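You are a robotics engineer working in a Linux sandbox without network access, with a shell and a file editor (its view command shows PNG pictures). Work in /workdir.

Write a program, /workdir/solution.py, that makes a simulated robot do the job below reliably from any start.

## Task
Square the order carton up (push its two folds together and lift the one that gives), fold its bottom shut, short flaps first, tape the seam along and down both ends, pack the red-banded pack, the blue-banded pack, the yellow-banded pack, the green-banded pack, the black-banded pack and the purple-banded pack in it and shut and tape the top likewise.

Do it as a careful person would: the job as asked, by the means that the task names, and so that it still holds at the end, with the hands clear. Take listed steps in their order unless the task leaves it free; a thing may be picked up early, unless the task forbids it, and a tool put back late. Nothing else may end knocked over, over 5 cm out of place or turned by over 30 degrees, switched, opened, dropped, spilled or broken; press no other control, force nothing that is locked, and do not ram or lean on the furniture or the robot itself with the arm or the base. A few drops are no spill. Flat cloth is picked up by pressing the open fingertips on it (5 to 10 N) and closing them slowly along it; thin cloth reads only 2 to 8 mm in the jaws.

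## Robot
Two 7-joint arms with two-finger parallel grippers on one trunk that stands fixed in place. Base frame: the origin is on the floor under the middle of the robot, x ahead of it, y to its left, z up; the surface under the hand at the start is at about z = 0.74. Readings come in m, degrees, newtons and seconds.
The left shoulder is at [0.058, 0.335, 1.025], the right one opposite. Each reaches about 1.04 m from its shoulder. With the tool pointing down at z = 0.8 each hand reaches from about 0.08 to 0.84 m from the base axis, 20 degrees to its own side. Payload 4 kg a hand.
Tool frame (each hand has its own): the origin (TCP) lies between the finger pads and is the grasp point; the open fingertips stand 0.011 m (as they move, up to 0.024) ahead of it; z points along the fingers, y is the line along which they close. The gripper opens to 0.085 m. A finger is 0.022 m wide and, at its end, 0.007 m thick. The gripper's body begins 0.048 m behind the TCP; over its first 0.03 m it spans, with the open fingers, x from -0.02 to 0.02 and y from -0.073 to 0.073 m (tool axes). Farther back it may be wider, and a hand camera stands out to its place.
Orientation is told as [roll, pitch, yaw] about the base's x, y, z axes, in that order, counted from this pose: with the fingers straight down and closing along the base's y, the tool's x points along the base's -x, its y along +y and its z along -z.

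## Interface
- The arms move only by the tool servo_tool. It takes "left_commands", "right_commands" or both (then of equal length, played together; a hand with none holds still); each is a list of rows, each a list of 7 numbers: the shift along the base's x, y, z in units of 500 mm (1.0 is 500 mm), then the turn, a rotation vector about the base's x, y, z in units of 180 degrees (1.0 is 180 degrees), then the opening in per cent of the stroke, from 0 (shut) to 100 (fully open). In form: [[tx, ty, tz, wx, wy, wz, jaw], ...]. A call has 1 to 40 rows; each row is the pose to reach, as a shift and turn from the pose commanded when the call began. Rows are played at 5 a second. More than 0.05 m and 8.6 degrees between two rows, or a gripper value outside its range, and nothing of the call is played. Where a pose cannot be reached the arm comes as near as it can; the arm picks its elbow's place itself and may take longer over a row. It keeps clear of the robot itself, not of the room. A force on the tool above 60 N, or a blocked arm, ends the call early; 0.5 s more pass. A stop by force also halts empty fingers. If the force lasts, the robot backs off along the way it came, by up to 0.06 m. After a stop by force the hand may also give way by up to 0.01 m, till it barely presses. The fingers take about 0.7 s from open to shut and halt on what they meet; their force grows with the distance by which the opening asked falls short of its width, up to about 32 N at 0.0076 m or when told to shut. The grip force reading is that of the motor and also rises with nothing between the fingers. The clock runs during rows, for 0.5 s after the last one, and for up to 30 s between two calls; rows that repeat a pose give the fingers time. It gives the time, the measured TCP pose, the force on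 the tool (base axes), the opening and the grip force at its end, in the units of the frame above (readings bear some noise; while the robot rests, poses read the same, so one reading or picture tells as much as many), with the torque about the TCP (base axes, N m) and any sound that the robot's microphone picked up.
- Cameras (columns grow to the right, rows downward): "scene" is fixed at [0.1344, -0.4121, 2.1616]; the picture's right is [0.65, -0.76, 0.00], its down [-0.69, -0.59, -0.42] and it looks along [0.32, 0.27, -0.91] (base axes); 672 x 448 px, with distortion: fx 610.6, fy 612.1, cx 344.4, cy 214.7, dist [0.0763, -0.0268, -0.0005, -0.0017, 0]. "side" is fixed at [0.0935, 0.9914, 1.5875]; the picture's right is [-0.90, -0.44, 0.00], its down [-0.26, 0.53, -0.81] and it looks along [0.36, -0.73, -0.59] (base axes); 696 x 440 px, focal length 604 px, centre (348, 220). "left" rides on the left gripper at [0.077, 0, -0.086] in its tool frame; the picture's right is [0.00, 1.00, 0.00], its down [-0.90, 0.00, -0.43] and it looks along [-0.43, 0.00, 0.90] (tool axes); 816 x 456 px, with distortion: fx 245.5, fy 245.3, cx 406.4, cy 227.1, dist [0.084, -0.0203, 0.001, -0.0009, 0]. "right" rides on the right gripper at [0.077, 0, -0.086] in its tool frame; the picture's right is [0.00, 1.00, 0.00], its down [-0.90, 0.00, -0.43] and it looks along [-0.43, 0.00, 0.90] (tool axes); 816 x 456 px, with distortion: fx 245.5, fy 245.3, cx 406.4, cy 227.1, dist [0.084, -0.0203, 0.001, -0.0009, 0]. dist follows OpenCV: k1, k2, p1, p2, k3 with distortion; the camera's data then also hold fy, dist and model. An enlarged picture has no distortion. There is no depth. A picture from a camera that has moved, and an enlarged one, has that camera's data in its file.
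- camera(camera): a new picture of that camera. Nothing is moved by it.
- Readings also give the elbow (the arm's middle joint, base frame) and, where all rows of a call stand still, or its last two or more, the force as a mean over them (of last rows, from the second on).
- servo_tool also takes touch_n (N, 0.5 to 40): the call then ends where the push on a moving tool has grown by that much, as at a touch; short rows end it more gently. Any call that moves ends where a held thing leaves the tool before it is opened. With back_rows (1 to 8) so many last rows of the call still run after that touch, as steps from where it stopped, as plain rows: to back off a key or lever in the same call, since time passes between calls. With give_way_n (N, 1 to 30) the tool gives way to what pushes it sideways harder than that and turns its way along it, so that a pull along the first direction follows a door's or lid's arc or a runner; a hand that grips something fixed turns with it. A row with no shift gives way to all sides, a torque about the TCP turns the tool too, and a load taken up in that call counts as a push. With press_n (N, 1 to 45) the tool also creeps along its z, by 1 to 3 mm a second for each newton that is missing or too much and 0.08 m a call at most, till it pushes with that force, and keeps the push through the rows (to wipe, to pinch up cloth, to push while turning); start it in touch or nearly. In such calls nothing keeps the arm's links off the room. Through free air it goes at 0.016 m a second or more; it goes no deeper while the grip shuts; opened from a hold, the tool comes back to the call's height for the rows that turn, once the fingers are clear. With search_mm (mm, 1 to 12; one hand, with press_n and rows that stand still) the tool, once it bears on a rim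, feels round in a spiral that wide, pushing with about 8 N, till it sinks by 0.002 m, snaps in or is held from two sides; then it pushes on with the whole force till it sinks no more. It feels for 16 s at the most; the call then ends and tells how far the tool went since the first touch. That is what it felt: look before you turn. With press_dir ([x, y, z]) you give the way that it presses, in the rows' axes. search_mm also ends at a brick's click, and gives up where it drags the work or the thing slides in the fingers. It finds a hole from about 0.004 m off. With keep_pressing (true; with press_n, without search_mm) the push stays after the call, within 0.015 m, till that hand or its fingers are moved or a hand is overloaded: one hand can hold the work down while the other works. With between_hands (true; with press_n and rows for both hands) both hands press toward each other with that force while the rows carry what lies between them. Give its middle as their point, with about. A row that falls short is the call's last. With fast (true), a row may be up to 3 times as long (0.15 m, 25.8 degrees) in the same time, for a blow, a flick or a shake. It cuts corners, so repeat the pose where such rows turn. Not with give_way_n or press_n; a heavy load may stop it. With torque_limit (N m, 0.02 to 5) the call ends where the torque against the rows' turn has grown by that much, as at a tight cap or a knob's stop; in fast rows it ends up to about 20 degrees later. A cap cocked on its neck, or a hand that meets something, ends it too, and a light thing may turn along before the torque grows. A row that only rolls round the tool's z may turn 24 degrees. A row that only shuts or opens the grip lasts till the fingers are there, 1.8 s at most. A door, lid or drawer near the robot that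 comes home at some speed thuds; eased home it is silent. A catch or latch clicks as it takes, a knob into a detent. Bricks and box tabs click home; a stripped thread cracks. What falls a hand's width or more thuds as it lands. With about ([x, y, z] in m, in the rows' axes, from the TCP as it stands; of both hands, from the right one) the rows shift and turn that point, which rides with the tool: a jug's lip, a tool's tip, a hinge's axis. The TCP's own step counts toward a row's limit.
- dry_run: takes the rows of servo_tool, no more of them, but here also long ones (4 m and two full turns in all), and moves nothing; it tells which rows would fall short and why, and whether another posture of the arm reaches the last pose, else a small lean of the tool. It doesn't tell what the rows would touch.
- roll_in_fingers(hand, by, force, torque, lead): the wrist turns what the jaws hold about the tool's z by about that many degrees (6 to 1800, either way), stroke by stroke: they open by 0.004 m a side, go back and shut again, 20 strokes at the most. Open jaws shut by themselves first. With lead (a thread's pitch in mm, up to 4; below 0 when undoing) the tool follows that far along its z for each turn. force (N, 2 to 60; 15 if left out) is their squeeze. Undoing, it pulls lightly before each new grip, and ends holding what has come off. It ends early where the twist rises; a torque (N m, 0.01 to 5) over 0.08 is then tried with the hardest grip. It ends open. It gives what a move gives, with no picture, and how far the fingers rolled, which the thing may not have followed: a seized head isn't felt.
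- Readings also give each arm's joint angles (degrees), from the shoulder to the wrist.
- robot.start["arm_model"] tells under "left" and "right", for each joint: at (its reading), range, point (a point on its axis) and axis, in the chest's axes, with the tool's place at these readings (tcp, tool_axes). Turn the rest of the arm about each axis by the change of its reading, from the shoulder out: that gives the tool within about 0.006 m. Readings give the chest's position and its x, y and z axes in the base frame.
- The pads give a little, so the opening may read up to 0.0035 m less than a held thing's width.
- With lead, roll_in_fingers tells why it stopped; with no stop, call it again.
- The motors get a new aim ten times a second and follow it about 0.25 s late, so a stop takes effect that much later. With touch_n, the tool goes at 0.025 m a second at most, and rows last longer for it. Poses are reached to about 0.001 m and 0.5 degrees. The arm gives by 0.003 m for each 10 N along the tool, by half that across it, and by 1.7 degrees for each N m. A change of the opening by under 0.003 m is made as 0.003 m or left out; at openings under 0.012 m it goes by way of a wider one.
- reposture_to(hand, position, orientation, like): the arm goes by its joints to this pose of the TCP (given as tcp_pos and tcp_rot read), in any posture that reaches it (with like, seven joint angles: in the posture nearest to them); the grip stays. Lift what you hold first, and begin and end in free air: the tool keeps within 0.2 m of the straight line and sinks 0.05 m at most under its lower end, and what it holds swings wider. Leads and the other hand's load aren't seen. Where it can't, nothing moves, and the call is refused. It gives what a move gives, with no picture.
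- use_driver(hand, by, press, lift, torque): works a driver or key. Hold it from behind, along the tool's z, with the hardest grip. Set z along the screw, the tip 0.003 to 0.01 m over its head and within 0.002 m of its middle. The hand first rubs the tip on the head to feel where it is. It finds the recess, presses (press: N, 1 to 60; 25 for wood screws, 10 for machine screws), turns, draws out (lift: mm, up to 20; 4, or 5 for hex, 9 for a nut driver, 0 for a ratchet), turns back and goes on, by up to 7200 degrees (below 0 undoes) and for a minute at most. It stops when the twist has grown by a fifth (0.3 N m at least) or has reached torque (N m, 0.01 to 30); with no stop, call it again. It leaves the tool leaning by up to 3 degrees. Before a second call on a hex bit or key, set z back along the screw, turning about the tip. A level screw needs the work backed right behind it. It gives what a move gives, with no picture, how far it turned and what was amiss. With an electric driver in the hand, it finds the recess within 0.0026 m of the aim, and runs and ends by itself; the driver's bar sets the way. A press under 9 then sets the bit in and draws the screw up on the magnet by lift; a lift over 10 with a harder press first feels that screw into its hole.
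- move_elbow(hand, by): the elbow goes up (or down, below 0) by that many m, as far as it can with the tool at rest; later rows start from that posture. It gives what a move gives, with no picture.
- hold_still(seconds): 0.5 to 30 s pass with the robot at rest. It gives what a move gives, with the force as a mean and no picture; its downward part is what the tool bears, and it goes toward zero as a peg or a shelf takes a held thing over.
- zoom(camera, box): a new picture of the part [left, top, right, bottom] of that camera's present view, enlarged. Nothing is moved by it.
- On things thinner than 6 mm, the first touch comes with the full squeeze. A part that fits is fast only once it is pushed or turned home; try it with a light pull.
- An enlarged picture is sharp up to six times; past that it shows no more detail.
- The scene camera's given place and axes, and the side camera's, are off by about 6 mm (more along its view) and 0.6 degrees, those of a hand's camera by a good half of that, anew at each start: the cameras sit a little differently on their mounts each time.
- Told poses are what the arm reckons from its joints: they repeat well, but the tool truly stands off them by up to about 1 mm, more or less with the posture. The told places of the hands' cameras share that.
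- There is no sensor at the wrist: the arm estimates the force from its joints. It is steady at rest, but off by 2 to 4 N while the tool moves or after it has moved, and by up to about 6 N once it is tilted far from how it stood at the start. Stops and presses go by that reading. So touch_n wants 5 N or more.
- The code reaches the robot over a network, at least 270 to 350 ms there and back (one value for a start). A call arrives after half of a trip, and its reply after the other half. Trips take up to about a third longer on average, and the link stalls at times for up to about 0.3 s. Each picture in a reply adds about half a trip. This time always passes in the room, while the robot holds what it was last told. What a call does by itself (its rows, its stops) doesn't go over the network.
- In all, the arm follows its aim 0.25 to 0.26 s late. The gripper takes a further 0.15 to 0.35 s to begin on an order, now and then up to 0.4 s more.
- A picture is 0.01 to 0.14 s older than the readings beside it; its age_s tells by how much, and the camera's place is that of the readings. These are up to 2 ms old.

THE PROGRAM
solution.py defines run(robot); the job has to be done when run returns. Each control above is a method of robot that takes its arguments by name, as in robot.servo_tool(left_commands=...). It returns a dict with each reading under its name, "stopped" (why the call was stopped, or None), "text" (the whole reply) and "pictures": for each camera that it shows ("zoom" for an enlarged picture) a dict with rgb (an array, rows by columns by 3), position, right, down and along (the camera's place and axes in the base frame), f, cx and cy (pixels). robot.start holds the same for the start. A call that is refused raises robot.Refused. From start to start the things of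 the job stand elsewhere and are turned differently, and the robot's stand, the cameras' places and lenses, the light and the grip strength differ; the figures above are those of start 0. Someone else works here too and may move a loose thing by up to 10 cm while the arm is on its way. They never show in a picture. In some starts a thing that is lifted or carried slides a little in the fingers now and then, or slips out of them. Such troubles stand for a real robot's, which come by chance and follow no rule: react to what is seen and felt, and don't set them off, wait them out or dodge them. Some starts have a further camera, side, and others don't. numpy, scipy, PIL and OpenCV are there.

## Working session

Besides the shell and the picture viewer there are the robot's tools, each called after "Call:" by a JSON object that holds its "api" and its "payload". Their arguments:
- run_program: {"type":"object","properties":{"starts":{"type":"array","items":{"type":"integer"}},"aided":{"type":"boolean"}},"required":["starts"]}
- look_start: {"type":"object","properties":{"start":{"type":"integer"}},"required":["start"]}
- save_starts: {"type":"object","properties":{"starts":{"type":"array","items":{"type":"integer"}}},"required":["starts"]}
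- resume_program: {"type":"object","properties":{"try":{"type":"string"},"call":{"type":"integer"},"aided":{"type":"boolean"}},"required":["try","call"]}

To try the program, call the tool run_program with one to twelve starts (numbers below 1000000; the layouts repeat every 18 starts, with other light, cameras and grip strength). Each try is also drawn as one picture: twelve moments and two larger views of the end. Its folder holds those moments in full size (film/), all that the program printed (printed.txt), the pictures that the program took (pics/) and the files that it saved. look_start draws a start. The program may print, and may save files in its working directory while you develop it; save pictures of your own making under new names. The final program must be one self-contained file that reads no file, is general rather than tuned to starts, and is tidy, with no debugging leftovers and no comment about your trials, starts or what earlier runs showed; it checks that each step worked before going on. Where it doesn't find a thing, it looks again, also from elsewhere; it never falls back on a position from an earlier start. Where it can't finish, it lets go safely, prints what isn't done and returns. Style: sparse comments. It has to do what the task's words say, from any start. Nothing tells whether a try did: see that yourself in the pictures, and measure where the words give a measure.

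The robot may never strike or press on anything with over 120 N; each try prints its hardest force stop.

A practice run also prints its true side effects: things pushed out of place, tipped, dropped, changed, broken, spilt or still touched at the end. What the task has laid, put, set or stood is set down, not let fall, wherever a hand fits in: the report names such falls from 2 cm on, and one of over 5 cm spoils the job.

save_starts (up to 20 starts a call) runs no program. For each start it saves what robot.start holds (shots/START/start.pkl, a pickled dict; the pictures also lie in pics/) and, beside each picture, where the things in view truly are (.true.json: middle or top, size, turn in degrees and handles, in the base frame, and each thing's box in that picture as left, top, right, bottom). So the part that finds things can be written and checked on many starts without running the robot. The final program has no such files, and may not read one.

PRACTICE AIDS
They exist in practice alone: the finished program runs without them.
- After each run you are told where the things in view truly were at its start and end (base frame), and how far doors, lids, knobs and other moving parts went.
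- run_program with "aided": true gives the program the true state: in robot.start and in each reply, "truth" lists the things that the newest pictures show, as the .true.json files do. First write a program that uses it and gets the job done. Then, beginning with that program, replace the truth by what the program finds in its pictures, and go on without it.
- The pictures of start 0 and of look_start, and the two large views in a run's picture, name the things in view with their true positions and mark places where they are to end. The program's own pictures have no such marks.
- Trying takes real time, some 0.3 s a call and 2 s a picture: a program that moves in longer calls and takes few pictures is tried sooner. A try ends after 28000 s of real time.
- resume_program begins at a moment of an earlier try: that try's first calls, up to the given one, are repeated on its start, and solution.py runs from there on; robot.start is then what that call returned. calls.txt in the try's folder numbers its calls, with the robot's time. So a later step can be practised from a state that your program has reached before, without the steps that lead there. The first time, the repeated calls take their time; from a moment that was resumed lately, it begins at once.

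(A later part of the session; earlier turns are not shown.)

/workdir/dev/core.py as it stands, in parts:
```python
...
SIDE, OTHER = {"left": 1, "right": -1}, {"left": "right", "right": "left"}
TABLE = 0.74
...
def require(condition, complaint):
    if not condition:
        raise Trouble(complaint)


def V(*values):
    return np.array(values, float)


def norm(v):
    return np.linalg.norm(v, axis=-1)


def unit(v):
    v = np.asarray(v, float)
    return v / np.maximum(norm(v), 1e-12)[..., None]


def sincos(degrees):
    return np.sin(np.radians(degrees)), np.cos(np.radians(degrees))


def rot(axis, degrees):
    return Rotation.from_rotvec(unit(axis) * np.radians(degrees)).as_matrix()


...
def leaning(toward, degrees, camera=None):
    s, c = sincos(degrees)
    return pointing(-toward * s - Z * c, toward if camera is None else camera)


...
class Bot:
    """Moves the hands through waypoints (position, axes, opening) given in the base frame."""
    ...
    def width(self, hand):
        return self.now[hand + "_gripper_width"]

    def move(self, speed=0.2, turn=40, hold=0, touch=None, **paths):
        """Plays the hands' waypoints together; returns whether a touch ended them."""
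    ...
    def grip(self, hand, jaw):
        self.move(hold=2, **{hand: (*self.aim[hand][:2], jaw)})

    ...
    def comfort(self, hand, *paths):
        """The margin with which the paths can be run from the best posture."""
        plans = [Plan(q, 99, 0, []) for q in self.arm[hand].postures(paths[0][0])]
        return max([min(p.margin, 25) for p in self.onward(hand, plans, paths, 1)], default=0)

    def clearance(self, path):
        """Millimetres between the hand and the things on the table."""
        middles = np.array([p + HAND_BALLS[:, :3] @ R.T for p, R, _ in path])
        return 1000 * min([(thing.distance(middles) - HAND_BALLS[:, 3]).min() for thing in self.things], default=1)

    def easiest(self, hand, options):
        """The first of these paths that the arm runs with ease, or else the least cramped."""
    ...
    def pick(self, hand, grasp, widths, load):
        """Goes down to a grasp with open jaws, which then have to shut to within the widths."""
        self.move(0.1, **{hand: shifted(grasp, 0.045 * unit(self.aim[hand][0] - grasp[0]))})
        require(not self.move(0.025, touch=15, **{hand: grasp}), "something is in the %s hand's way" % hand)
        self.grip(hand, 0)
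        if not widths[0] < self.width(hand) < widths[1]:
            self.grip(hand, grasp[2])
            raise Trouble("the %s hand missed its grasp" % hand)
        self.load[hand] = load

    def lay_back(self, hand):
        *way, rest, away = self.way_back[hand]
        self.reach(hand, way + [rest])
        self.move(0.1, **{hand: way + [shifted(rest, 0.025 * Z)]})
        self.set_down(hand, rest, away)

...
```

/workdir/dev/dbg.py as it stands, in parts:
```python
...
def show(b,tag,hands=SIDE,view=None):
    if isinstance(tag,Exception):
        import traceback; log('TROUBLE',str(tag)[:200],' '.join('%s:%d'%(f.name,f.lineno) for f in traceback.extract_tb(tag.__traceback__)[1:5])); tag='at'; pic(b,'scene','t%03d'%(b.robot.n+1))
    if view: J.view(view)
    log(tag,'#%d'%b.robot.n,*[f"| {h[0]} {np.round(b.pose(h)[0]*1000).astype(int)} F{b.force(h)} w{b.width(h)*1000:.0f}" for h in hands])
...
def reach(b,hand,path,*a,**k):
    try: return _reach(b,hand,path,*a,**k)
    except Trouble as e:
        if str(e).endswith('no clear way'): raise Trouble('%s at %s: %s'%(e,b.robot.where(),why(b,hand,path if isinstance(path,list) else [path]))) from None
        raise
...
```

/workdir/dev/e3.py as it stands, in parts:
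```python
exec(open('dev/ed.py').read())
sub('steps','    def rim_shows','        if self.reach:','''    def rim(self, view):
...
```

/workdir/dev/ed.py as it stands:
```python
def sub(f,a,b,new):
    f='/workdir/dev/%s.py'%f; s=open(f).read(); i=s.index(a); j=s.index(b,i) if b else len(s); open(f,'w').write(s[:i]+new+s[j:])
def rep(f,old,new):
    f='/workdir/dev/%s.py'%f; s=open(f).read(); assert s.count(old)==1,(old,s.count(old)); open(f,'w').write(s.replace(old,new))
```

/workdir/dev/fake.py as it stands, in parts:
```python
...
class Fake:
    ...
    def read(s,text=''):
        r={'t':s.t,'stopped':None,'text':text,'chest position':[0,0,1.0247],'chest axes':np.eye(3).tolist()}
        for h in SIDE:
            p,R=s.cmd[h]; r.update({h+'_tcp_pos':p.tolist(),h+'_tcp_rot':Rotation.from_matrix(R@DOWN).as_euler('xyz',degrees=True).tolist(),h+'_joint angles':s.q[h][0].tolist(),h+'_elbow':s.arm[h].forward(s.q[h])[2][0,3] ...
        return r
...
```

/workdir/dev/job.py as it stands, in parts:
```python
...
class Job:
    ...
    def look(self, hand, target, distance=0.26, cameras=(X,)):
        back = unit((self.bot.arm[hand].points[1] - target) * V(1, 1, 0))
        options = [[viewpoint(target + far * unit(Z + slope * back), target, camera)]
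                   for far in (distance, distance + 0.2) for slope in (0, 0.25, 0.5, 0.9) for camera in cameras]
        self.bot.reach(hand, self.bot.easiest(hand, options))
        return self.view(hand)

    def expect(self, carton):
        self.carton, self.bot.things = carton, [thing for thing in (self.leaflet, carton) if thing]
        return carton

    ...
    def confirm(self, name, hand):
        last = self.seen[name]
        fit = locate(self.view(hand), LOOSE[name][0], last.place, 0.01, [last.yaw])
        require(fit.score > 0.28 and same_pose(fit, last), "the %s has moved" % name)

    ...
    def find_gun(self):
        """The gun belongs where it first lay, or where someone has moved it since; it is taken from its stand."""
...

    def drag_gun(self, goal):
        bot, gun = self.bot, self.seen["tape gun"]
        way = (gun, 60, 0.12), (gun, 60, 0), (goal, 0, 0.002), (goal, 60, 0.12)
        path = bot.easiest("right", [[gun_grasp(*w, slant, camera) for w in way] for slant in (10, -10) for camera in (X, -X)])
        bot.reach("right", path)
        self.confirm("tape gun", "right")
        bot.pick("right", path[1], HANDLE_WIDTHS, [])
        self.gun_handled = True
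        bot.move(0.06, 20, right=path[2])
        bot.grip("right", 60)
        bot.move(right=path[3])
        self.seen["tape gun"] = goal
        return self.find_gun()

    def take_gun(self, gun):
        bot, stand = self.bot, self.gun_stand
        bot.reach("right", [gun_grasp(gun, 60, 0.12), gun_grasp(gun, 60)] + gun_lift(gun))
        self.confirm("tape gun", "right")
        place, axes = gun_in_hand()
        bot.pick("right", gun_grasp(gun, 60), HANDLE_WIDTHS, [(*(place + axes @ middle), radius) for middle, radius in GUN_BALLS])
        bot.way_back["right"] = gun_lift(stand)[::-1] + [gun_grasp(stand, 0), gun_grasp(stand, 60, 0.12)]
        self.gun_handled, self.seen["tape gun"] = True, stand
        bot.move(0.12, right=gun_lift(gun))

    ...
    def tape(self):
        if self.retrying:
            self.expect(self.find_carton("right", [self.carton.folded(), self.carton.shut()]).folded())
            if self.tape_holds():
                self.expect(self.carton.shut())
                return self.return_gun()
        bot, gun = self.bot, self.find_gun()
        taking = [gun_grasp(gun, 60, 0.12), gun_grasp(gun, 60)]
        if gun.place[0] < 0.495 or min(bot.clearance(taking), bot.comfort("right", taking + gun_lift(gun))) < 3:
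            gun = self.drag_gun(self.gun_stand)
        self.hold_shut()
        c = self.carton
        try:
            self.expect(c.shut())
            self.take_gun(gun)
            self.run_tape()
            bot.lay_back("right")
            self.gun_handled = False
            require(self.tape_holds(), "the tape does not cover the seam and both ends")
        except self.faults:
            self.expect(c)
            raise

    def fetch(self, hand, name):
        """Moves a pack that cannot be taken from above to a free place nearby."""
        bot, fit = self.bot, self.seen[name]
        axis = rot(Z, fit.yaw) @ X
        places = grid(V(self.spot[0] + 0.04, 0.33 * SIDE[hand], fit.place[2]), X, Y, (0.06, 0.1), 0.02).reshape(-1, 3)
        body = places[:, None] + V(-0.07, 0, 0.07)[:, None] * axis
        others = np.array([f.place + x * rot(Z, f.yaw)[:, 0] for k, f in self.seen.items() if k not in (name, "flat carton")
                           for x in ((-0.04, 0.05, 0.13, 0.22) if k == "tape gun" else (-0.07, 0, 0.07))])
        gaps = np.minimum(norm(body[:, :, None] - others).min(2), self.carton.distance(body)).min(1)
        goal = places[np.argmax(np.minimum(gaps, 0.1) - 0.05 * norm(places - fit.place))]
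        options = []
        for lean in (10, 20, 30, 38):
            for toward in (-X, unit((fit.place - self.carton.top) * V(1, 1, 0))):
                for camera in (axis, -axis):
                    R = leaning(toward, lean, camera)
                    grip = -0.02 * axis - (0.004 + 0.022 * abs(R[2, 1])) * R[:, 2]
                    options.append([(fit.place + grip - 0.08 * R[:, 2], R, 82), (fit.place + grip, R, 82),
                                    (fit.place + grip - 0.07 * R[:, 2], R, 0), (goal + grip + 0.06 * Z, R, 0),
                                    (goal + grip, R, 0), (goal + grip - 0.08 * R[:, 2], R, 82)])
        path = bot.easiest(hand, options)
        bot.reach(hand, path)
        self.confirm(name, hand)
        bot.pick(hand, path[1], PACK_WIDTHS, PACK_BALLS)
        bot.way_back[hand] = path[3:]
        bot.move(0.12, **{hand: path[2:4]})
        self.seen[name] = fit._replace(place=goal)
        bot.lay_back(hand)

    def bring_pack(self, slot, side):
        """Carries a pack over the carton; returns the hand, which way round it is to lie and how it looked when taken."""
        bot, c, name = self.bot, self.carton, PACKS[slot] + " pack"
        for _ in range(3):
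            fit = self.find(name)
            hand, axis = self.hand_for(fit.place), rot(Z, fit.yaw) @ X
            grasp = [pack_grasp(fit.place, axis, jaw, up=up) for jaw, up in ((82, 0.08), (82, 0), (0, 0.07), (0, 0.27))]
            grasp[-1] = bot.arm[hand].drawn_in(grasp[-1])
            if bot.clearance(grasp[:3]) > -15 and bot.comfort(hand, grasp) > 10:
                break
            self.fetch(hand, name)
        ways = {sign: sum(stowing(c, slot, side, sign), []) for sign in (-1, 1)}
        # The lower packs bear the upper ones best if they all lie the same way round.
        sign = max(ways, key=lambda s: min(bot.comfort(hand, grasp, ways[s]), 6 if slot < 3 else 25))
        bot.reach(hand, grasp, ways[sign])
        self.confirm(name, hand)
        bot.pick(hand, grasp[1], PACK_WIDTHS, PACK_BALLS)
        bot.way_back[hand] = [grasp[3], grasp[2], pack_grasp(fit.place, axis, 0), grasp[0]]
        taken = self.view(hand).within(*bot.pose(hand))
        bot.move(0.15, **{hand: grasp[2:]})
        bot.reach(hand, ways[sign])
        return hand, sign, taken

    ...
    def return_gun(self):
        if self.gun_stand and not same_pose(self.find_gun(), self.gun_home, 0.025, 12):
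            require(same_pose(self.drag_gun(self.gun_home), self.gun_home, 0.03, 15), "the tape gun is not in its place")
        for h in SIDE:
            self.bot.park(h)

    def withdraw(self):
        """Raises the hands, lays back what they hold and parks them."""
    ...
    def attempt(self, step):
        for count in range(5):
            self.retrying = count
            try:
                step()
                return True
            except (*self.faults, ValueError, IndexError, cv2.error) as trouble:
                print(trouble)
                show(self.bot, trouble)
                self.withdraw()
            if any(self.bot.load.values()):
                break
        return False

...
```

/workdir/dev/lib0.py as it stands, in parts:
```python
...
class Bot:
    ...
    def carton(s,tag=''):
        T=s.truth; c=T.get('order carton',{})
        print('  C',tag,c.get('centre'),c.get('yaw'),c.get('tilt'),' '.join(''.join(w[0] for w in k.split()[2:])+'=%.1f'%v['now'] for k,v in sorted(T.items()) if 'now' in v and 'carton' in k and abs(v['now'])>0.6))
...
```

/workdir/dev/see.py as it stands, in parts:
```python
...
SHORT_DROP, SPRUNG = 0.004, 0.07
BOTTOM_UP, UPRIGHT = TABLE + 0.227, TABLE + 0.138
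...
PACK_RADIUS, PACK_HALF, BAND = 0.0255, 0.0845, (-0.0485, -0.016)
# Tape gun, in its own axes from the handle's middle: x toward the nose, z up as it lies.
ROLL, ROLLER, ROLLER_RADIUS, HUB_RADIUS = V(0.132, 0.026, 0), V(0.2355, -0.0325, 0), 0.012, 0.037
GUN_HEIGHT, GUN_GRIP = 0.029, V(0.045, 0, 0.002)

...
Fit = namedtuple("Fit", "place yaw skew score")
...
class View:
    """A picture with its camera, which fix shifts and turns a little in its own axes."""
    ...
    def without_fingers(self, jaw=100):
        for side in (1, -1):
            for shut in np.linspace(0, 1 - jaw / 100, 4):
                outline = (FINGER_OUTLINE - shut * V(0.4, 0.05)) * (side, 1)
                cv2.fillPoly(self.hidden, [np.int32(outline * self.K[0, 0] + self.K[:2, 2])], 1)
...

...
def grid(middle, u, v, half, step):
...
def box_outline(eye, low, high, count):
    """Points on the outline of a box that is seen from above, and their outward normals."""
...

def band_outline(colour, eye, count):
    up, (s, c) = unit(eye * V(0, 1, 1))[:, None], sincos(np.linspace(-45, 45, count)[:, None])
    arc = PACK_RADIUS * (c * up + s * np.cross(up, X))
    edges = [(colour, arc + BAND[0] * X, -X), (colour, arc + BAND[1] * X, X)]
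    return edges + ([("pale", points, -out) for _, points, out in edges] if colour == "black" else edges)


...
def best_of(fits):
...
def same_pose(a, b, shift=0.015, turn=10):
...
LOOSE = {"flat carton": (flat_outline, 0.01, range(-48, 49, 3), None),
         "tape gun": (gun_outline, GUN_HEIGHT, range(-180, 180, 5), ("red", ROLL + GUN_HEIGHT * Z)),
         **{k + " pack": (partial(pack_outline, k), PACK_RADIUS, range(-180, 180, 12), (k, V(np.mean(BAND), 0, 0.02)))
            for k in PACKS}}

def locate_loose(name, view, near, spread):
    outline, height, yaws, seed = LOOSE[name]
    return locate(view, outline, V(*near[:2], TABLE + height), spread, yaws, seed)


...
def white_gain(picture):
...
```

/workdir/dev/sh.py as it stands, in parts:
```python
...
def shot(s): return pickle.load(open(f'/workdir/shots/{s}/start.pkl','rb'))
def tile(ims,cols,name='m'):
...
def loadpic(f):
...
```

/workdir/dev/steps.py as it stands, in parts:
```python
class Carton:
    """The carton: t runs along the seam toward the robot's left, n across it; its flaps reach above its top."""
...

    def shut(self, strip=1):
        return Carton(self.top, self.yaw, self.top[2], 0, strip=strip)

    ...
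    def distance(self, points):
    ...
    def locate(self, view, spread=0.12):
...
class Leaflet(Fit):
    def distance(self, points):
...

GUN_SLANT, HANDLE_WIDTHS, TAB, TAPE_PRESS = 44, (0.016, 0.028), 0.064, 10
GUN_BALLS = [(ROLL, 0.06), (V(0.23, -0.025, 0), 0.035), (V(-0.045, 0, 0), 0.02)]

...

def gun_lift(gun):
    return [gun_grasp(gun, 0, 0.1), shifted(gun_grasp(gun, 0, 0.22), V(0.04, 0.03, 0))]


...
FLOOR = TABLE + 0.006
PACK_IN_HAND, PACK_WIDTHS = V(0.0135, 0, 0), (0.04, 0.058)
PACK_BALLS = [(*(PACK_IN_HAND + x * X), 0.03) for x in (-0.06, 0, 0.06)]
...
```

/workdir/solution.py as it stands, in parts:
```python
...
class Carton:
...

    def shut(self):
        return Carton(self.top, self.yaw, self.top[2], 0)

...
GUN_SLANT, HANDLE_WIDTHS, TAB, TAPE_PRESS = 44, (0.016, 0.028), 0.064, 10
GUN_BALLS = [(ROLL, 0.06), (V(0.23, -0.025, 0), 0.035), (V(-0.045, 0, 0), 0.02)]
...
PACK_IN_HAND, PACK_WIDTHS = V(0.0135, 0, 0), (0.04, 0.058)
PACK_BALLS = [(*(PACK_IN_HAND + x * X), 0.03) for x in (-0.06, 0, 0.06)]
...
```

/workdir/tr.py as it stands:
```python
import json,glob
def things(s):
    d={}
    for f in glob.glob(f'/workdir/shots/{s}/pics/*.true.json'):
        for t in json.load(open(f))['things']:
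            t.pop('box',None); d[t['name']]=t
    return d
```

View /workdir/pics/m.png

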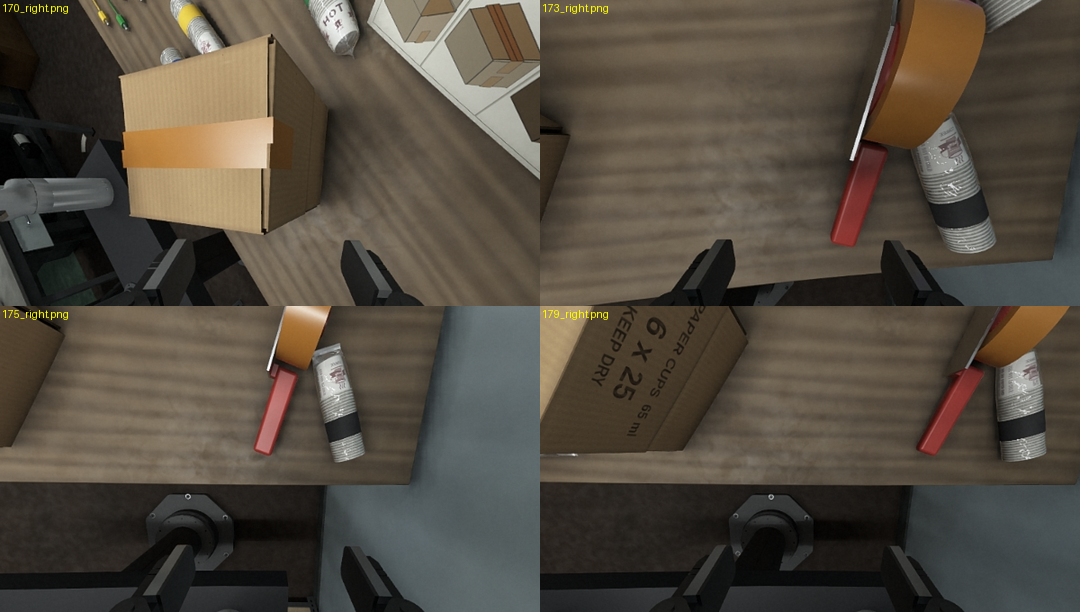

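```bash
cd /workdir && python3 - <<'E'
exec(open('dev/ed.py').read())
rep('see','''def band_outline(colour, eye, count):''','''def fallen_gun_outline(roll, eye, count):
    """The gun on its edge or on its back."""
    s, c = sincos(np.linspace(-70, 20, 2 * count)[:, None])
    if roll == 90:
        out = np.repeat([Y, -Y], 2 * count, 0)
        return [("orange", np.tile(V(0.128, 0, 0.029) + ROLL_RADIUS * (s * X + c * Z), (2, 1)) + 0.024 * out, out),
                ("red", *box_outline(eye, V(-0.059, -0.018, -0.022), V(0.06, 0.016, 0), count))]
    return [("orange", ROLL * V(1, -1, 1) + ROLL_RADIUS * (s * X - c * Y), s * X - c * Y),
            ("red", *box_outline(eye, V(-0.059, -0.0105, -0.018), V(0.05, 0.0105, 0.016), count))]


def band_outline(colour, eye, count):''')
rep('see','''ROLL, ROLLER, ROLLER_RADIUS, HUB_RADIUS = V(0.132, 0.026, 0), V(0.2355, -0.0325, 0), 0.012, 0.037
''','''ROLL, ROLLER = V(0.132, 0.026, 0), V(0.2355, -0.0325, 0)
ROLL_RADIUS, HUB_RADIUS, ROLLER_RADIUS = 0.055, 0.037, 0.012
''')
rep('see','''    return locate(view, outline, V(*near[:2], TABLE + height), spread, yaws, seed)
''','''    near = V(*near[:2], TABLE + height)
    fits = [locate(view, outline, near, spread, yaws, seed)]
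    if name == "tape gun" and fallen:
        fits += [locate(view, partial(fallen_gun_outline, roll), near, spread, yaws, ("red", 0 * X))._replace(skew=roll)
                 for roll in (90, 180)]
    return best_of(fits)
''')
rep('see','def locate_loose(name, view, near, spread):\n','def locate_loose(name, view, near, spread, fallen=True):\n    """A fallen gun\'s skew tells how far it has rolled over."""\n')
E
cat > dev/t8.py <<'E'
exec(open('/workdir/dev/sh.py').read())
R='/workdir/runs/068_start206/pics/'
g=white_gain(loadpic(R+'000_right.png')); ims=[]
for n in (111,124,173,175,179,181,183,209,211):
    p=loadpic(R+'%03d_right.png'%n); v=View(p,gain=g).without_fingers(); near=V(0.55,-0.38,TABLE+GUN_HEIGHT)
    fs=[locate(v,gun_outline,near,0.3,*LOOSE['tape gun'][2:])]+[locate(v,partial(fallen_gun_outline,r),near,0.3,range(-180,180,5),('red',0*X)) for r in (90,180)]
    print(n,v.place,*['| %s %.0f %.2f'%(f.place[:2],f.yaw,f.score) for f in fs])
print(V(0.587,-0.456,0)-rot(Z,-19)@V(0.091,0,0))
E
python3 dev/t8.py
```

```text
111 [ 0.535 -0.004  1.311] | [ 0.505 -0.363] -6 0.70 | [ 0.637 -0.35 ] 107 0.25 | [ 0.51  -0.357] 5 0.47
124 [ 0.438 -0.361  0.899] | [ 0.5   -0.369] -6 0.51 | [ 0.542 -0.377] -6 0.23 | [ 0.534 -0.384] 20 0.34
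173 [ 0.577 -0.379  1.018] | [ 0.661 -0.483] 154 0.18 | [ 0.508 -0.427] -19 0.65 | [ 0.519 -0.427] -17 0.47
175 [ 0.45  -0.42   1.159] | [ 0.435 -0.357] -59 0.08 | [ 0.499 -0.427] -21 0.71 | [ 0.501 -0.418] -2 0.23
179 [ 0.451 -0.201  1.161] | [ 0.5   -0.418] -21 0.21 | [ 0.499 -0.424] -20 0.60 | [ 0.513 -0.424] -18 0.65
181 [ 0.72  -0.421  1.16 ] | [ 0.494 -0.416] -21 0.10 | [ 0.509 -0.427] -20 0.68 | [ 0.521 -0.423] -7 0.37
183 [ 0.72  -0.201  1.159] | [ 0.495 -0.453] -4 0.30 | [ 0.592 -0.464] 153 0.07 | [ 0.616 -0.473] 10 0.12
209 [ 0.566 -0.463  1.019] | [ 0.416 -0.373] -40 0.09 | [ 0.508 -0.43 ] -20 0.78 | [ 0.537 -0.432] -1 0.22
211 [ 0.451 -0.421  1.16 ] | [ 0.405 -0.4  ] -21 0.08 | [ 0.499 -0.427] -21 0.70 | [ 0.474 -0.408] -1 0.20
[ 0.501 -0.426  0.   ]
```

```bash
cd /workdir && python3 - <<'E'
exec(open('dev/ed.py').read())
rep('see','''def locate_loose(name, view, near, spread, fallen=True):''','''def locate_loose(name, view, near, spread):''')
rep('see','''    if name == "tape gun" and fallen:
''','''    if name == "tape gun" and fits[0].score < 0.45:
''')
rep('steps','''    def shut(self, strip=1):
        return Carton(self.top, self.yaw, self.top[2], 0, strip=strip)''','''    def shut(self):
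        return Carton(self.top, self.yaw, self.top[2], 0, strip=1)''')
sub('steps','GUN_BALLS = ','def gun_lift','''GUN_BALLS = [(ROLL, 0.06), (V(0.23, -0.025, 0), 0.035), (-0.045 * X, 0.02), (0.015 * X, 0.02)]


def gun_grasp(gun, jaw, up=0.0, slant=GUN_SLANT, camera=-X, along=0.0, roll=0.0):
    axes = rot(Z, gun.yaw) @ rot(X, roll)
    return gun.place + axes @ (GUN_GRIP + along * X) + up * Z, axes @ leaning(-X, slant, camera), jaw


def gun_moves(gun, goal):
    """Ways to move the gun over the table. One on its edge is tipped over. One on its back is hung by the handle's end,
    where it swivels between the pads, and laid down the other way round."""
    if gun.skew == 0:
        way = (gun, 60, 0.12), (gun, 60, 0), (goal, 0, 0.002), (goal, 60, 0.002), (goal, 60, 0.12)
        return [[gun_grasp(*w, slant, camera) for w in way] for slant in (10, -10) for camera in (X, -X)]
    if gun.skew == 90:
        way = ((gun, 75, 0.12, 0), (gun, 75, 0, 0), (gun, 0, 0.02, 0), (goal, 0, 0.03, -20), (goal, 0, 0.024, -50),
               (goal, 80, 0.024, -50), (goal, 100, 0.02, -20), (goal, 100, 0.12, 0))
        return [[gun_grasp(*w, slant, roll=roll) for *w, roll in way] for slant in (20, 5)]
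    return [[gun_grasp(*w, rot(Z, sense * turn) @ -X, along - 0.085) for *w, turn, along in (
        (gun, 60, 0.12, 5, 0, 0), (gun, 60, 0, 5, 0, 0), (gun, 20, 0, 5, 0, 0), (gun, 20, 0.15, 5, 0, 0.03),
        (gun, 20, 0.29, 5, 0, 0.08), (goal, 20, 0.29, 5, 90, 0.08), (goal, 20, 0.29, 5, 180, 0.1),
        (goal, 20, 0.28, 35, 180, 0.22), (goal, 20, 0.2, 35, 180, 0.08), (goal, 20, 0.1, 20, 180, 0.02),
        (goal, 20, 0.004, 10, 180, 0), (goal, 60, 0.004, 10, 180, 0), (goal, 60, 0.12, 10, 180, 0))] for sense in (1, -1)]


''')
sub('job','    def drag_gun','    def take_gun','''    def drag_gun(self, goal):
        bot, gun = self.bot, self.seen["tape gun"]
        path = bot.easiest("right", gun_moves(gun, goal))
        bot.reach("right", path)
        if not gun.skew:
            self.confirm("tape gun", "right")
        bot.pick("right", path[1], HANDLE_WIDTHS + 0.012 * (gun.skew == 90), [])
        self.gun_handled, self.seen["tape gun"] = True, goal
        held = [w for w in path if w[2] < 50]
        bot.move(0.06, 25, right=held)
        release, *away = path[2 + len(held):]
        bot.grip("right", release[2])
        bot.move(right=away)
        return self.find_gun()

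''')
rep('steps','44, (0.016, 0.028), 0.064, 10','44, V(0.016, 0.028), 0.064, 10')
E
cat > dev/t9.py <<'E'
exec(open('/workdir/dev/sh.py').read())
class R: start=shot(8); Refused=KeyError
b=Bot(R); b.wall=-0.66; b.things=[Carton((0.585,0.03),48,BOTTOM_UP,SPRUNG)]
for skew in (90,180):
  for g in ((0.5,-0.43,-19),(0.5,-0.36,0),(0.6,-0.3,40),(0.45,-0.3,-50),(0.65,-0.4,0),(0.65,-0.4,120),(0.65,-0.3,-120)):
    gun=Fit(V(*g[:2],0.769),g[2],skew,1); goal=Fit(V(0.505,-0.363,0.769),-6,0,1)
    print(skew,g,[(int(b.clearance(p)),int(b.comfort('right',p))) for p in gun_moves(gun,goal)])
E
python3 dev/t9.py
```

```text
90 (0.5, -0.43, -19) [(88, 25), (46, 25)]
90 (0.5, -0.36, 0) [(88, 25), (46, 25)]
90 (0.6, -0.3, 40) [(88, 4), (46, 2)]
90 (0.45, -0.3, -50) [(88, 25), (46, 25)]
90 (0.65, -0.4, 0) [(88, 25), (46, 20)]
90 (0.65, -0.4, 120) [(88, 0), (46, 2)]
90 (0.65, -0.3, -120) [(88, 25), (46, 25)]
180 (0.5, -0.43, -19) [(201, 16), (192, 13)]
180 (0.5, -0.36, 0) [(198, 17), (192, 13)]
180 (0.6, -0.3, 40) [(111, 17), (111, 0)]
180 (0.45, -0.3, -50) [(163, 0), (163, 24)]
180 (0.65, -0.4, 0) [(201, 15), (192, 7)]
180 (0.65, -0.4, 120) [(201, 25), (192, 25)]
180 (0.65, -0.3, -120) [(76, 25), (76, 25)]
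```

```bash
cd /workdir && python3 - <<'E'
exec(open('dev/ed.py').read())
rep('job','''        bot.move(right=away)
        return self.find_gun()
''','''        bot.move(right=away)
        gun = self.find_gun()
        require(not gun.skew, "the tape gun does not lie flat")
        return gun
''')
rep('job','if gun.place[0] < 0.495 or min(','if gun.skew or gun.place[0] < 0.495 or min(')
rep('job','''        if self.gun_stand and not same_pose(self.find_gun(), self.gun_home, 0.025, 12):
''','''        gun = self.gun_stand and self.find_gun()
        if gun and (gun.skew or not same_pose(gun, self.gun_home, 0.025, 12)):
''')
rep('job','''                show(self.bot, trouble)
                self.withdraw()
''','''                show(self.bot, trouble)
                self.gun_handled = True
                self.withdraw()
''')
sub('job','    def fetch(','    def bring_pack','''    def fetch(self, hand, name):
        """Moves a pack that cannot be taken from above to a free place nearby."""
        bot, fit, gun = self.bot, self.seen[name], self.seen["tape gun"]
        axis = rot(Z, fit.yaw) @ X
        middle = V(self.spot[0] + 0.02, 0.37 * SIDE[hand], fit.place[2])
        places = grid(middle, X, Y, (0.08, 0.14), 0.02).reshape(-1, 3)
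        body = places[:, None] + np.linspace(-0.07, 0.07, 5)[:, None] * axis
        gaps = [norm(body - f.place - x * rot(Z, f.yaw)[:, 0]) - PACK_RADIUS
                for k, f in self.seen.items() if k != name and k.endswith("pack") for x in (-0.07, 0, 0.07)]
        gaps += [gun_distance(gun, body), self.carton.distance(body) - 0.025, body[..., 1] - bot.wall - 0.05]
        goal = places[np.argmax(np.minimum(np.min(gaps, (0, 2)), 0.075) - 0.05 * norm(places - middle))]
        along = max((-0.02, -0.045, -0.07, 0.03), key=lambda x: min(gun_distance(gun, fit.place + x * axis), FINGER_ROOM))
        options = []
        for lean in (10, 20, 30, 38):
            for toward in (-X, unit((fit.place - self.carton.top) * V(1, 1, 0))):
                for camera in (axis, -axis):
                    R = leaning(toward, lean, camera)
                    grip = along * axis - (0.004 + 0.022 * abs(R[2, 1])) * R[:, 2]
                    options.append([(fit.place + grip - 0.08 * R[:, 2], R, 82), (fit.place + grip, R, 82),
                                    (fit.place + grip - 0.08 * R[:, 2], R, 0), (goal + grip + 0.07 * Z, R, 0),
                                    (goal + grip, R, 0), (goal + grip - 0.08 * R[:, 2], R, 82)])
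        path = bot.easiest(hand, options)
        bot.reach(hand, path)
        self.confirm(name, hand)
        bot.pick(hand, path[1], PACK_WIDTHS, PACK_BALLS)
        bot.way_back[hand] = path[3:]
        bot.move(0.12, **{hand: path[2:4]})
        self.seen[name] = fit._replace(place=goal)
        bot.lay_back(hand)

''')
rep('job','''            if bot.clearance(grasp[:3]) > -15 and bot.comfort(hand, grasp) > 10:
''','''            free = gun_distance(self.seen["tape gun"], grasp[1][0]) > FINGER_ROOM and bot.clearance(grasp[:3]) > -15
            if free and bot.comfort(hand, grasp) > 10:
''')
rep('steps','''def gun_grasp(''','''def gun_distance(gun, points):
    return np.min([norm(points - gun.place - rot(Z, gun.yaw) @ middle) - radius for middle, radius in GUN_BALLS], 0)


def gun_grasp(''')
rep('steps','PACK_IN_HAND, PACK_WIDTHS = V(0.0135, 0, 0), (0.04, 0.058)','PACK_IN_HAND, PACK_WIDTHS, FINGER_ROOM = V(0.0135, 0, 0), (0.04, 0.058), 0.04')
E
python3 - <<'E'
exec(open('/workdir/dev/sh.py').read())
for s in range(18):
    T=things(s)
    if 'red tape gun' not in T: continue
    g=T['red tape gun']; gun=Fit(V(*g['handles'][0]),g['yaw'],0,1); out=[]
    for gg in (gun,gun._replace(place=V(max(gun.place[0],0.505),*gun.place[1:]))):
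      for k in ('black','purple'):
        p=T[k+'-banded pack']; a=rot(Z,p['yaw']-90)@X; out.append(int(1000*gun_distance(gg,V(*p['centre'])-0.0135*a)))
    print(s,gun.place[0],out,end=' | ')
E
cat > dev/x.py <<'E'
def exp(j,first):
    b=j.bot; j.expect(j.carton.shut()); j.gun_stand=j.gun_home._replace(place=V(0.505,*j.gun_home.place[1:])); j.gun_handled=True
    def tr(tag): g=b.robot.truth['red tape gun']; log(tag,b.robot.n,g['handles'],g['yaw'],g['tilt'],g['foot_top_z'])
    g=j.find_gun(); tr('found %s'%(g,))
    g=j.drag_gun(j.gun_stand); tr('righted')
    j.seen['tape gun']=g._replace(skew=180)
    try: j.drag_gun(j.gun_stand)
    except Trouble as e: log(e)
    tr('flipped %s'%(j.seen['tape gun'],))
    for t in ((0.45,-0.42),(0.45,-0.2),(0.72,-0.42),(0.72,-0.2)): j.look('right',V(*t,TABLE),0.42)
    g=j.find_gun()
    if g.skew==180: j.drag_gun(j.gun_stand); tr('back')
E
./mk2 069_start206 5
```

```text
0 0.5 [98, 59, 99, 61] | 1 0.4 [98, 59, 111, 86] | 2 0.5 [98, 60, 99, 61] | 3 0.539 [164, 100, 164, 100] | 4 0.536 [150, 63, 150, 63] | 5 0.62 [116, 129, 116, 129] | 8 0.516 [154, 127, 154, 127] | 9 0.523 [184, 113, 184, 113] | 10 0.538 [162, 72, 162, 72] | 11 0.538 [127, 115, 127, 115] | 12 0.5 [98, 60, 99, 61] | 13 0.45 [98, 59, 98, 83] | 16 0.487 [94, 99, 92, 100] | == 5 tape the bottom #87 t296
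```

Call:
{"api": "resume_program", "payload": {"try": "068_start206", "call": 130, "aided": true}}

```text
start 206: the program crashed; ended at 457 s after 10 calls; force stops 0; side effects: none; picture: runs/071_start206/film.png
truly, at the start (base frame, m): order carton middle [0.567, 0.004, 0.742], turned -66.0 degrees; red-banded pack middle [0.455, 0.28, 0.765], turned 2.0 degrees; order carton inside top [0.51, -0.021, 0.833], turned -66.0 degrees; blue-banded pack middle [0.542, 0.276, 0.765], turned 0.0 degrees; yellow-banded pack middle [0.63, 0.32, 0.765], turned 1.0 degrees; green-banded pack middle [0.771, 0.157, 0.765], turned -16.0 degrees; black-banded pack middle [0.517, -0.532, 0.765], turned 109.0 degrees; purple-banded pack middle [0.746, -0.553, 0.765], turned 113.0 degrees; order carton back bottom flap middle [0.535, -0.206, 0.752], turned to 0.0 degrees (shut 90.0, open 0.0); order carton front bottom flap middle [0.463, -0.041, 0.742], turned to 0.0 degrees (shut 90.0, open 0.0); order carton left bottom flap middle [0.458, -0.021, 0.749], turned to 0.0 degrees (shut 90.0, open 0.0); order carton back wall middle [0.639, -0.161, 0.752], turned to 178.0 degrees (shut 90.0, open 0.0); order carton left wall middle [0.559, 0.022, 0.749], turned to 2.0 degrees (shut 90.0, open 0.0); red tape gun middle [0.61, -0.349, 0.769], turned -2.0 degrees; order carton left top flap middle [0.66, 0.066, 0.749], turned to 0.0 degrees (shut 90.0, open 0.0)
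truly, at the end (base frame, m): order carton middle [0.531, -0.035, 0.899], turned -38.0 degrees; red-banded pack middle [0.455, 0.28, 0.765], turned 2.0 degrees; order carton inside top [0.588, 0.038, 0.961], turned -38.0 degrees; blue-banded pack middle [0.542, 0.276, 0.765], turned 0.0 degrees; yellow-banded pack middle [0.63, 0.32, 0.765], turned 1.0 degrees; green-banded pack middle [0.821, 0.147, 0.766], turned 170.0 degrees; black-banded pack middle [0.517, -0.535, 0.765], turned 106.0 degrees; purple-banded pack middle [0.746, -0.553, 0.765], turned 113.0 degrees; red tape gun middle [0.585, -0.463, 0.786], turned -20.0 degrees; order carton left wall middle [0.503, 0.105, 0.899], turned to 87.9 degrees (shut 90.0, open 0.0); order carton left bottom flap middle [0.538, 0.075, 0.963], turned to 90.0 degrees (shut 90.0, open 0.0); order carton back bottom flap middle [0.622, 0.07, 0.967], turned to 90.2 degrees (shut 90.0, open 0.0); order carton back wall middle [0.65, 0.106, 0.899], turned to 92.1 degrees (shut 90.0, open 0.0); order carton left top flap middle [0.503, 0.105, 0.789], turned to -0.0 degrees (shut 90.0, open 0.0); order carton front bottom flap middle [0.559, 0.001, 0.967], turned to 90.2 degrees (shut 90.0, open 0.0); green hose plug middle [0.475, 0.567, 0.748], turned -180.0 degrees
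truly, parts that move: order carton back bottom flap turns from 90 (shut) to 0 (open) degrees: 0 at the start, 0 to 90.3 on the way, 90.2 at the end; order carton front bottom flap turns from 90 (shut) to 0 (open) degrees: 0 at the start, 0 to 90.4 on the way, 90.2 at the end; order carton left bottom flap turns from 90 (shut) to 0 (open) degrees: 0 at the start, -0.3 to 99.5 on the way, 90 at the end; order carton back wall turns from 90 (shut) to 0 (open) degrees: 178 at the start, 45 to 178 on the way, 92.1 at the end; order carton left wall turns from 90 (shut) to 0 (open) degrees: 2 at the start, 2 to 135 on the way, 87.9 at the end; order carton left top flap turns from 90 (shut) to 0 (open) degrees: 0 at the start, 0 to 0 on the way, -0 at the end; order carton front top flap turns from 90 (shut) to 0 (open) degrees: 0 at the start, -0.8 to 0.6 on the way, 0 at the end; order carton back top flap turns from 90 (shut) to 0 (open) degrees: 0 at the start, 0 to 1.9 on the way, 1.7 at the end
Traceback (most recent call last):
  File "solution.py", line 1840, in run
    exp(j,restore(j) if STATE else 0)
    ~~~^^^^^^^^^^^^^^^^^^^^^^^^^^^^^^
  File "solution.py", line 1845, in exp
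    g=j.drag_gun(j.gun_stand); tr('righted')
  File "solution.py", line 1439, in drag_gun
    bot.pick("right", path[1], HANDLE_WIDTHS + 0.012 * (gun.skew == 90), [])
    ~~~~~~~~^^^^^^^^^^^^^^^^^^^^^^^^^^^^^^^^^^^^^^^^^^^^^^^^^^^^^^^^^^^^^^^^
  File "solution.py", line 486, in pick
    raise Trouble("the %s hand missed its grasp" % hand)
<run_path>.Trouble: the right hand missed its grasp
```

```bash
cd /workdir && cat runs/071_start206/log.txt; ls runs/071_start206/film | tr '\n' ' '; ls runs/071_start206 runs/071_start206/pics | tr '\n' ' '
```

```text
   see #89 l:gun [ 0.661 -0.487] 151/0.0 (18) err [159.9 -60.8] 170.3
   see #89 l:gun [ 0.503 -0.426] -20/0.0 (56) err [ 2.2 -0. ] -1.3
   see #89 l:gun [ 0.512 -0.423] -20/0.0 (55) err [11.1  2.6] -1.5
   see #91 l:gun [ 0.406 -0.397] -29/0.0 (5) err [-94.8  29.1] -10.4
   see #91 l:gun [ 0.51  -0.429] -20/0.0 (73) err [ 9.4 -2.9] -1.3
   see #91 l:gun [ 0.471 -0.418] 1/0.0 (25) err [-29.8   8. ] 20.4
found Fit(place=array([ 0.5104, -0.4289,  0.769 ]), yaw=np.float64(-20.3), skew=90, score=np.float64(0.7395996451377869)) 91 [[0.501, -0.426, 0.758]] -19.0 90 [0.706, 0.865]
  elbow right 0.025 [-28  24 -22 104  16  45 -22]
00_0s.png 01_21s.png 02_45s.png 03_93s.png 04_122s.png 05_147s.png 06_179s.png 07_211s.png 08_256s.png 09_331s.png 10_396s.png 11_457s.png runs/071_start206: calls.txt film film.png joints.json log.txt pics printed.txt solution.py v089.pkl v089.png v091.pkl v091.png  runs/071_start206/pics: 166_right.json 166_right.png 168_right.json 168_right.png 
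```

```bash
cd /workdir && python3 - <<'E'
exec(open('dev/ed.py').read())
rep('job','HANDLE_WIDTHS + 0.012 * (gun.skew == 90), [])\n','HANDLE_WIDTHS, [])\n        show(bot, "drag")\n')
rep('steps','44, V(0.016, 0.028), 0.064, 10','44, (0.016, 0.032), 0.064, 10')
rep('core','''        if not widths[0] < self.width(hand) < widths[1]:
''','''        if not widths[0] < self.width(hand) < widths[1]:
            show(self, 'missed')
''')
rep('job','''        release, *away = path[2 + len(held):]
''','''        release, *away = path[2 + len(held):]
        show(bot, 'dragged', view='right')
''')
E
./mk2 069_start206 5
```

```text
== 5 tape the bottom #87 t296
```

Call:
{"api": "resume_program", "payload": {"try": "068_start206", "call": 130, "aided": true}}

```text
start 206: the program crashed; ended at 457 s after 10 calls; force stops 0; side effects: none; picture: runs/072_start206/film.png
truly, at the start (base frame, m): order carton middle [0.567, 0.004, 0.742], turned -66.0 degrees; red-banded pack middle [0.455, 0.28, 0.765], turned 2.0 degrees; order carton inside top [0.51, -0.021, 0.833], turned -66.0 degrees; blue-banded pack middle [0.542, 0.276, 0.765], turned 0.0 degrees; yellow-banded pack middle [0.63, 0.32, 0.765], turned 1.0 degrees; green-banded pack middle [0.771, 0.157, 0.765], turned -16.0 degrees; black-banded pack middle [0.517, -0.532, 0.765], turned 109.0 degrees; purple-banded pack middle [0.746, -0.553, 0.765], turned 113.0 degrees; order carton back bottom flap middle [0.535, -0.206, 0.752], turned to 0.0 degrees (shut 90.0, open 0.0); order carton front bottom flap middle [0.463, -0.041, 0.742], turned to 0.0 degrees (shut 90.0, open 0.0); order carton left bottom flap middle [0.458, -0.021, 0.749], turned to 0.0 degrees (shut 90.0, open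 0.0); order carton back wall middle [0.639, -0.161, 0.752], turned to 178.0 degrees (shut 90.0, open 0.0); order carton left wall middle [0.559, 0.022, 0.749], turned to 2.0 degrees (shut 90.0, open 0.0); red tape gun middle [0.61, -0.349, 0.769], turned -2.0 degrees; order carton left top flap middle [0.66, 0.066, 0.749], turned to 0.0 degrees (shut 90.0, open 0.0)
truly, at the end (base frame, m): order carton middle [0.531, -0.035, 0.899], turned -38.0 degrees; red-banded pack middle [0.455, 0.28, 0.765], turned 2.0 degrees; order carton inside top [0.588, 0.038, 0.961], turned -38.0 degrees; blue-banded pack middle [0.542, 0.276, 0.765], turned 0.0 degrees; yellow-banded pack middle [0.63, 0.32, 0.765], turned 1.0 degrees; green-banded pack middle [0.821, 0.147, 0.766], turned 170.0 degrees; black-banded pack middle [0.516, -0.535, 0.765], turned 106.0 degrees; purple-banded pack middle [0.746, -0.553, 0.765], turned 113.0 degrees; red tape gun middle [0.584, -0.463, 0.786], turned -20.0 degrees; order carton left wall middle [0.503, 0.105, 0.899], turned to 87.9 degrees (shut 90.0, open 0.0); order carton left bottom flap middle [0.538, 0.075, 0.963], turned to 90.0 degrees (shut 90.0, open 0.0); order carton back bottom flap middle [0.622, 0.07, 0.967], turned to 90.2 degrees (shut 90.0, open 0.0); order carton back wall middle [0.65, 0.106, 0.899], turned to 92.1 degrees (shut 90.0, open 0.0); order carton left top flap middle [0.503, 0.105, 0.789], turned to -0.0 degrees (shut 90.0, open 0.0); order carton front bottom flap middle [0.559, 0.001, 0.967], turned to 90.2 degrees (shut 90.0, open 0.0); green hose plug middle [0.475, 0.567, 0.748], turned -180.0 degrees
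truly, parts that move: order carton back bottom flap turns from 90 (shut) to 0 (open) degrees: 0 at the start, 0 to 90.2 on the way, 90.2 at the end; order carton front bottom flap turns from 90 (shut) to 0 (open) degrees: 0 at the start, 0 to 90.2 on the way, 90.2 at the end; order carton left bottom flap turns from 90 (shut) to 0 (open) degrees: 0 at the start, 0 to 90 on the way, 90 at the end; order carton back wall turns from 90 (shut) to 0 (open) degrees: 178 at the start, 92.1 to 178 on the way, 92.1 at the end; order carton left wall turns from 90 (shut) to 0 (open) degrees: 2 at the start, 2 to 87.9 on the way, 87.9 at the end; order carton left top flap turns from 90 (shut) to 0 (open) degrees: 0 at the start, 0 to 0 on the way, -0 at the end; order carton right bottom flap turns from 90 (shut) to 0 (open) degrees: 90 at the start, 90 to 90 on the way, 90 at the end; order carton right wall turns from 90 (shut) to 0 (open) degrees: 87.9 at the start, 87.9 to 87.9 on the way, 87.9 at the end
Traceback (most recent call last):
  File "solution.py", line 1843, in run
    exp(j,restore(j) if STATE else 0)
    ~~~^^^^^^^^^^^^^^^^^^^^^^^^^^^^^^
  File "solution.py", line 1848, in exp
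    g=j.drag_gun(j.gun_stand); tr('righted')
  File "solution.py", line 1440, in drag_gun
    bot.pick("right", path[1], HANDLE_WIDTHS, [])
    ~~~~~~~~^^^^^^^^^^^^^^^^^^^^^^^^^^^^^^^^^^^^^
  File "solution.py", line 487, in pick
    raise Trouble("the %s hand missed its grasp" % hand)
<run_path>.Trouble: the right hand missed its grasp
```

```bash
cd /workdir && tail -n +8 runs/072_start206/log.txt | cut -c1-170
```

```text
  elbow right 0.025 [-27  25 -22 103  16  45 -22]
missed #96 | l [ 420  340 1060] F[-0.9 -1.1  0.3] w85 | r [ 552 -445  772] F[-2.3  1.   6.8] w47
```

```bash
cd /workdir && python3 - <<'E'
exec(open('dev/ed.py').read())
rep('job','HANDLE_WIDTHS, [])\n','HANDLE_WIDTHS + 0.01 * (gun.skew == 90), [])\n')
rep('steps','44, (0.016, 0.032), 0.064, 10','44, V(0.016, 0.028), 0.064, 10')
rep('steps','gun_grasp(*w, slant, roll=roll)','gun_grasp(*w, slant, -X, -0.022, roll)')
s=open('dev/x.py').read().replace('def exp(','def exp2(')+'''def exp(j,f):
    try: exp2(j,f)
    except Trouble as e: show(j.bot,e)
'''
open('dev/x.py','w').write(s)
E
./mk2 069_start206 5
```

```text
== 5 tape the bottom #87 t296
```

Call:
{"api": "resume_program", "payload": {"try": "072_start206", "call": 130, "aided": true}}

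```text
start 206: the program ran to its end; ended at 602 s after 59 calls; force stops 0; side effects: none; picture: runs/073_start206/film.png
truly, at the start (base frame, m): order carton middle [0.567, 0.004, 0.742], turned -66.0 degrees; red-banded pack middle [0.455, 0.28, 0.765], turned 2.0 degrees; order carton inside top [0.51, -0.021, 0.833], turned -66.0 degrees; blue-banded pack middle [0.542, 0.276, 0.765], turned 0.0 degrees; yellow-banded pack middle [0.63, 0.32, 0.765], turned 1.0 degrees; green-banded pack middle [0.771, 0.157, 0.765], turned -16.0 degrees; black-banded pack middle [0.517, -0.532, 0.765], turned 109.0 degrees; purple-banded pack middle [0.746, -0.553, 0.765], turned 113.0 degrees; order carton back bottom flap middle [0.535, -0.206, 0.752], turned to 0.0 degrees (shut 90.0, open 0.0); order carton front bottom flap middle [0.463, -0.041, 0.742], turned to 0.0 degrees (shut 90.0, open 0.0); order carton left bottom flap middle [0.458, -0.021, 0.749], turned to 0.0 degrees (shut 90.0, open 0.0); order carton back wall middle [0.639, -0.161, 0.752], turned to 178.0 degrees (shut 90.0, open 0.0); order carton left wall middle [0.559, 0.022, 0.749], turned to 2.0 degrees (shut 90.0, open 0.0); red tape gun middle [0.61, -0.349, 0.769], turned -2.0 degrees; order carton left top flap middle [0.66, 0.066, 0.749], turned to 0.0 degrees (shut 90.0, open 0.0)
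truly, at the end (base frame, m): order carton middle [0.531, -0.035, 0.899], turned -38.0 degrees; red-banded pack middle [0.455, 0.28, 0.765], turned 2.0 degrees; order carton inside top [0.588, 0.038, 0.961], turned -38.0 degrees; blue-banded pack middle [0.542, 0.276, 0.765], turned 0.0 degrees; yellow-banded pack middle [0.63, 0.32, 0.765], turned 1.0 degrees; green-banded pack middle [0.821, 0.147, 0.766], turned 170.0 degrees; black-banded pack middle [0.517, -0.532, 0.765], turned 109.0 degrees; purple-banded pack middle [0.746, -0.553, 0.765], turned 113.0 degrees; red tape gun middle [0.594, -0.348, 0.769], turned -1.0 degrees; order carton left wall middle [0.503, 0.105, 0.899], turned to 87.9 degrees (shut 90.0, open 0.0); order carton left bottom flap middle [0.538, 0.075, 0.963], turned to 90.0 degrees (shut 90.0, open 0.0); order carton back bottom flap middle [0.622, 0.07, 0.967], turned to 90.2 degrees (shut 90.0, open 0.0); order carton front top flap middle [0.531, -0.035, 0.785], turned to 0.0 degrees (shut 90.0, open 0.0); order carton back wall middle [0.65, 0.106, 0.899], turned to 92.1 degrees (shut 90.0, open 0.0); order carton left top flap middle [0.503, 0.105, 0.789], turned to -0.0 degrees (shut 90.0, open 0.0); order carton right wall middle [0.678, -0.034, 0.899], turned to 87.9 degrees (shut 90.0, open 0.0)
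truly, parts that move: order carton back bottom flap turns from 90 (shut) to 0 (open) degrees: 0 at the start, 0 to 90.2 on the way, 90.2 at the end; order carton front bottom flap turns from 90 (shut) to 0 (open) degrees: 0 at the start, 0 to 90.2 on the way, 90.2 at the end; order carton left bottom flap turns from 90 (shut) to 0 (open) degrees: 0 at the start, 0 to 90 on the way, 90 at the end; order carton back wall turns from 90 (shut) to 0 (open) degrees: 178 at the start, 92.1 to 178 on the way, 92.1 at the end; order carton left wall turns from 90 (shut) to 0 (open) degrees: 2 at the start, 2 to 87.9 on the way, 87.9 at the end; order carton left top flap turns from 90 (shut) to 0 (open) degrees: 0 at the start, 0 to 0 on the way, -0 at the end; order carton right bottom flap turns from 90 (shut) to 0 (open) degrees: 90 at the start, 90 to 90 on the way, 90 at the end; order carton right wall turns from 90 (shut) to 0 (open) degrees: 87.9 at the start, 87.9 to 87.9 on the way, 87.9 at the end
```

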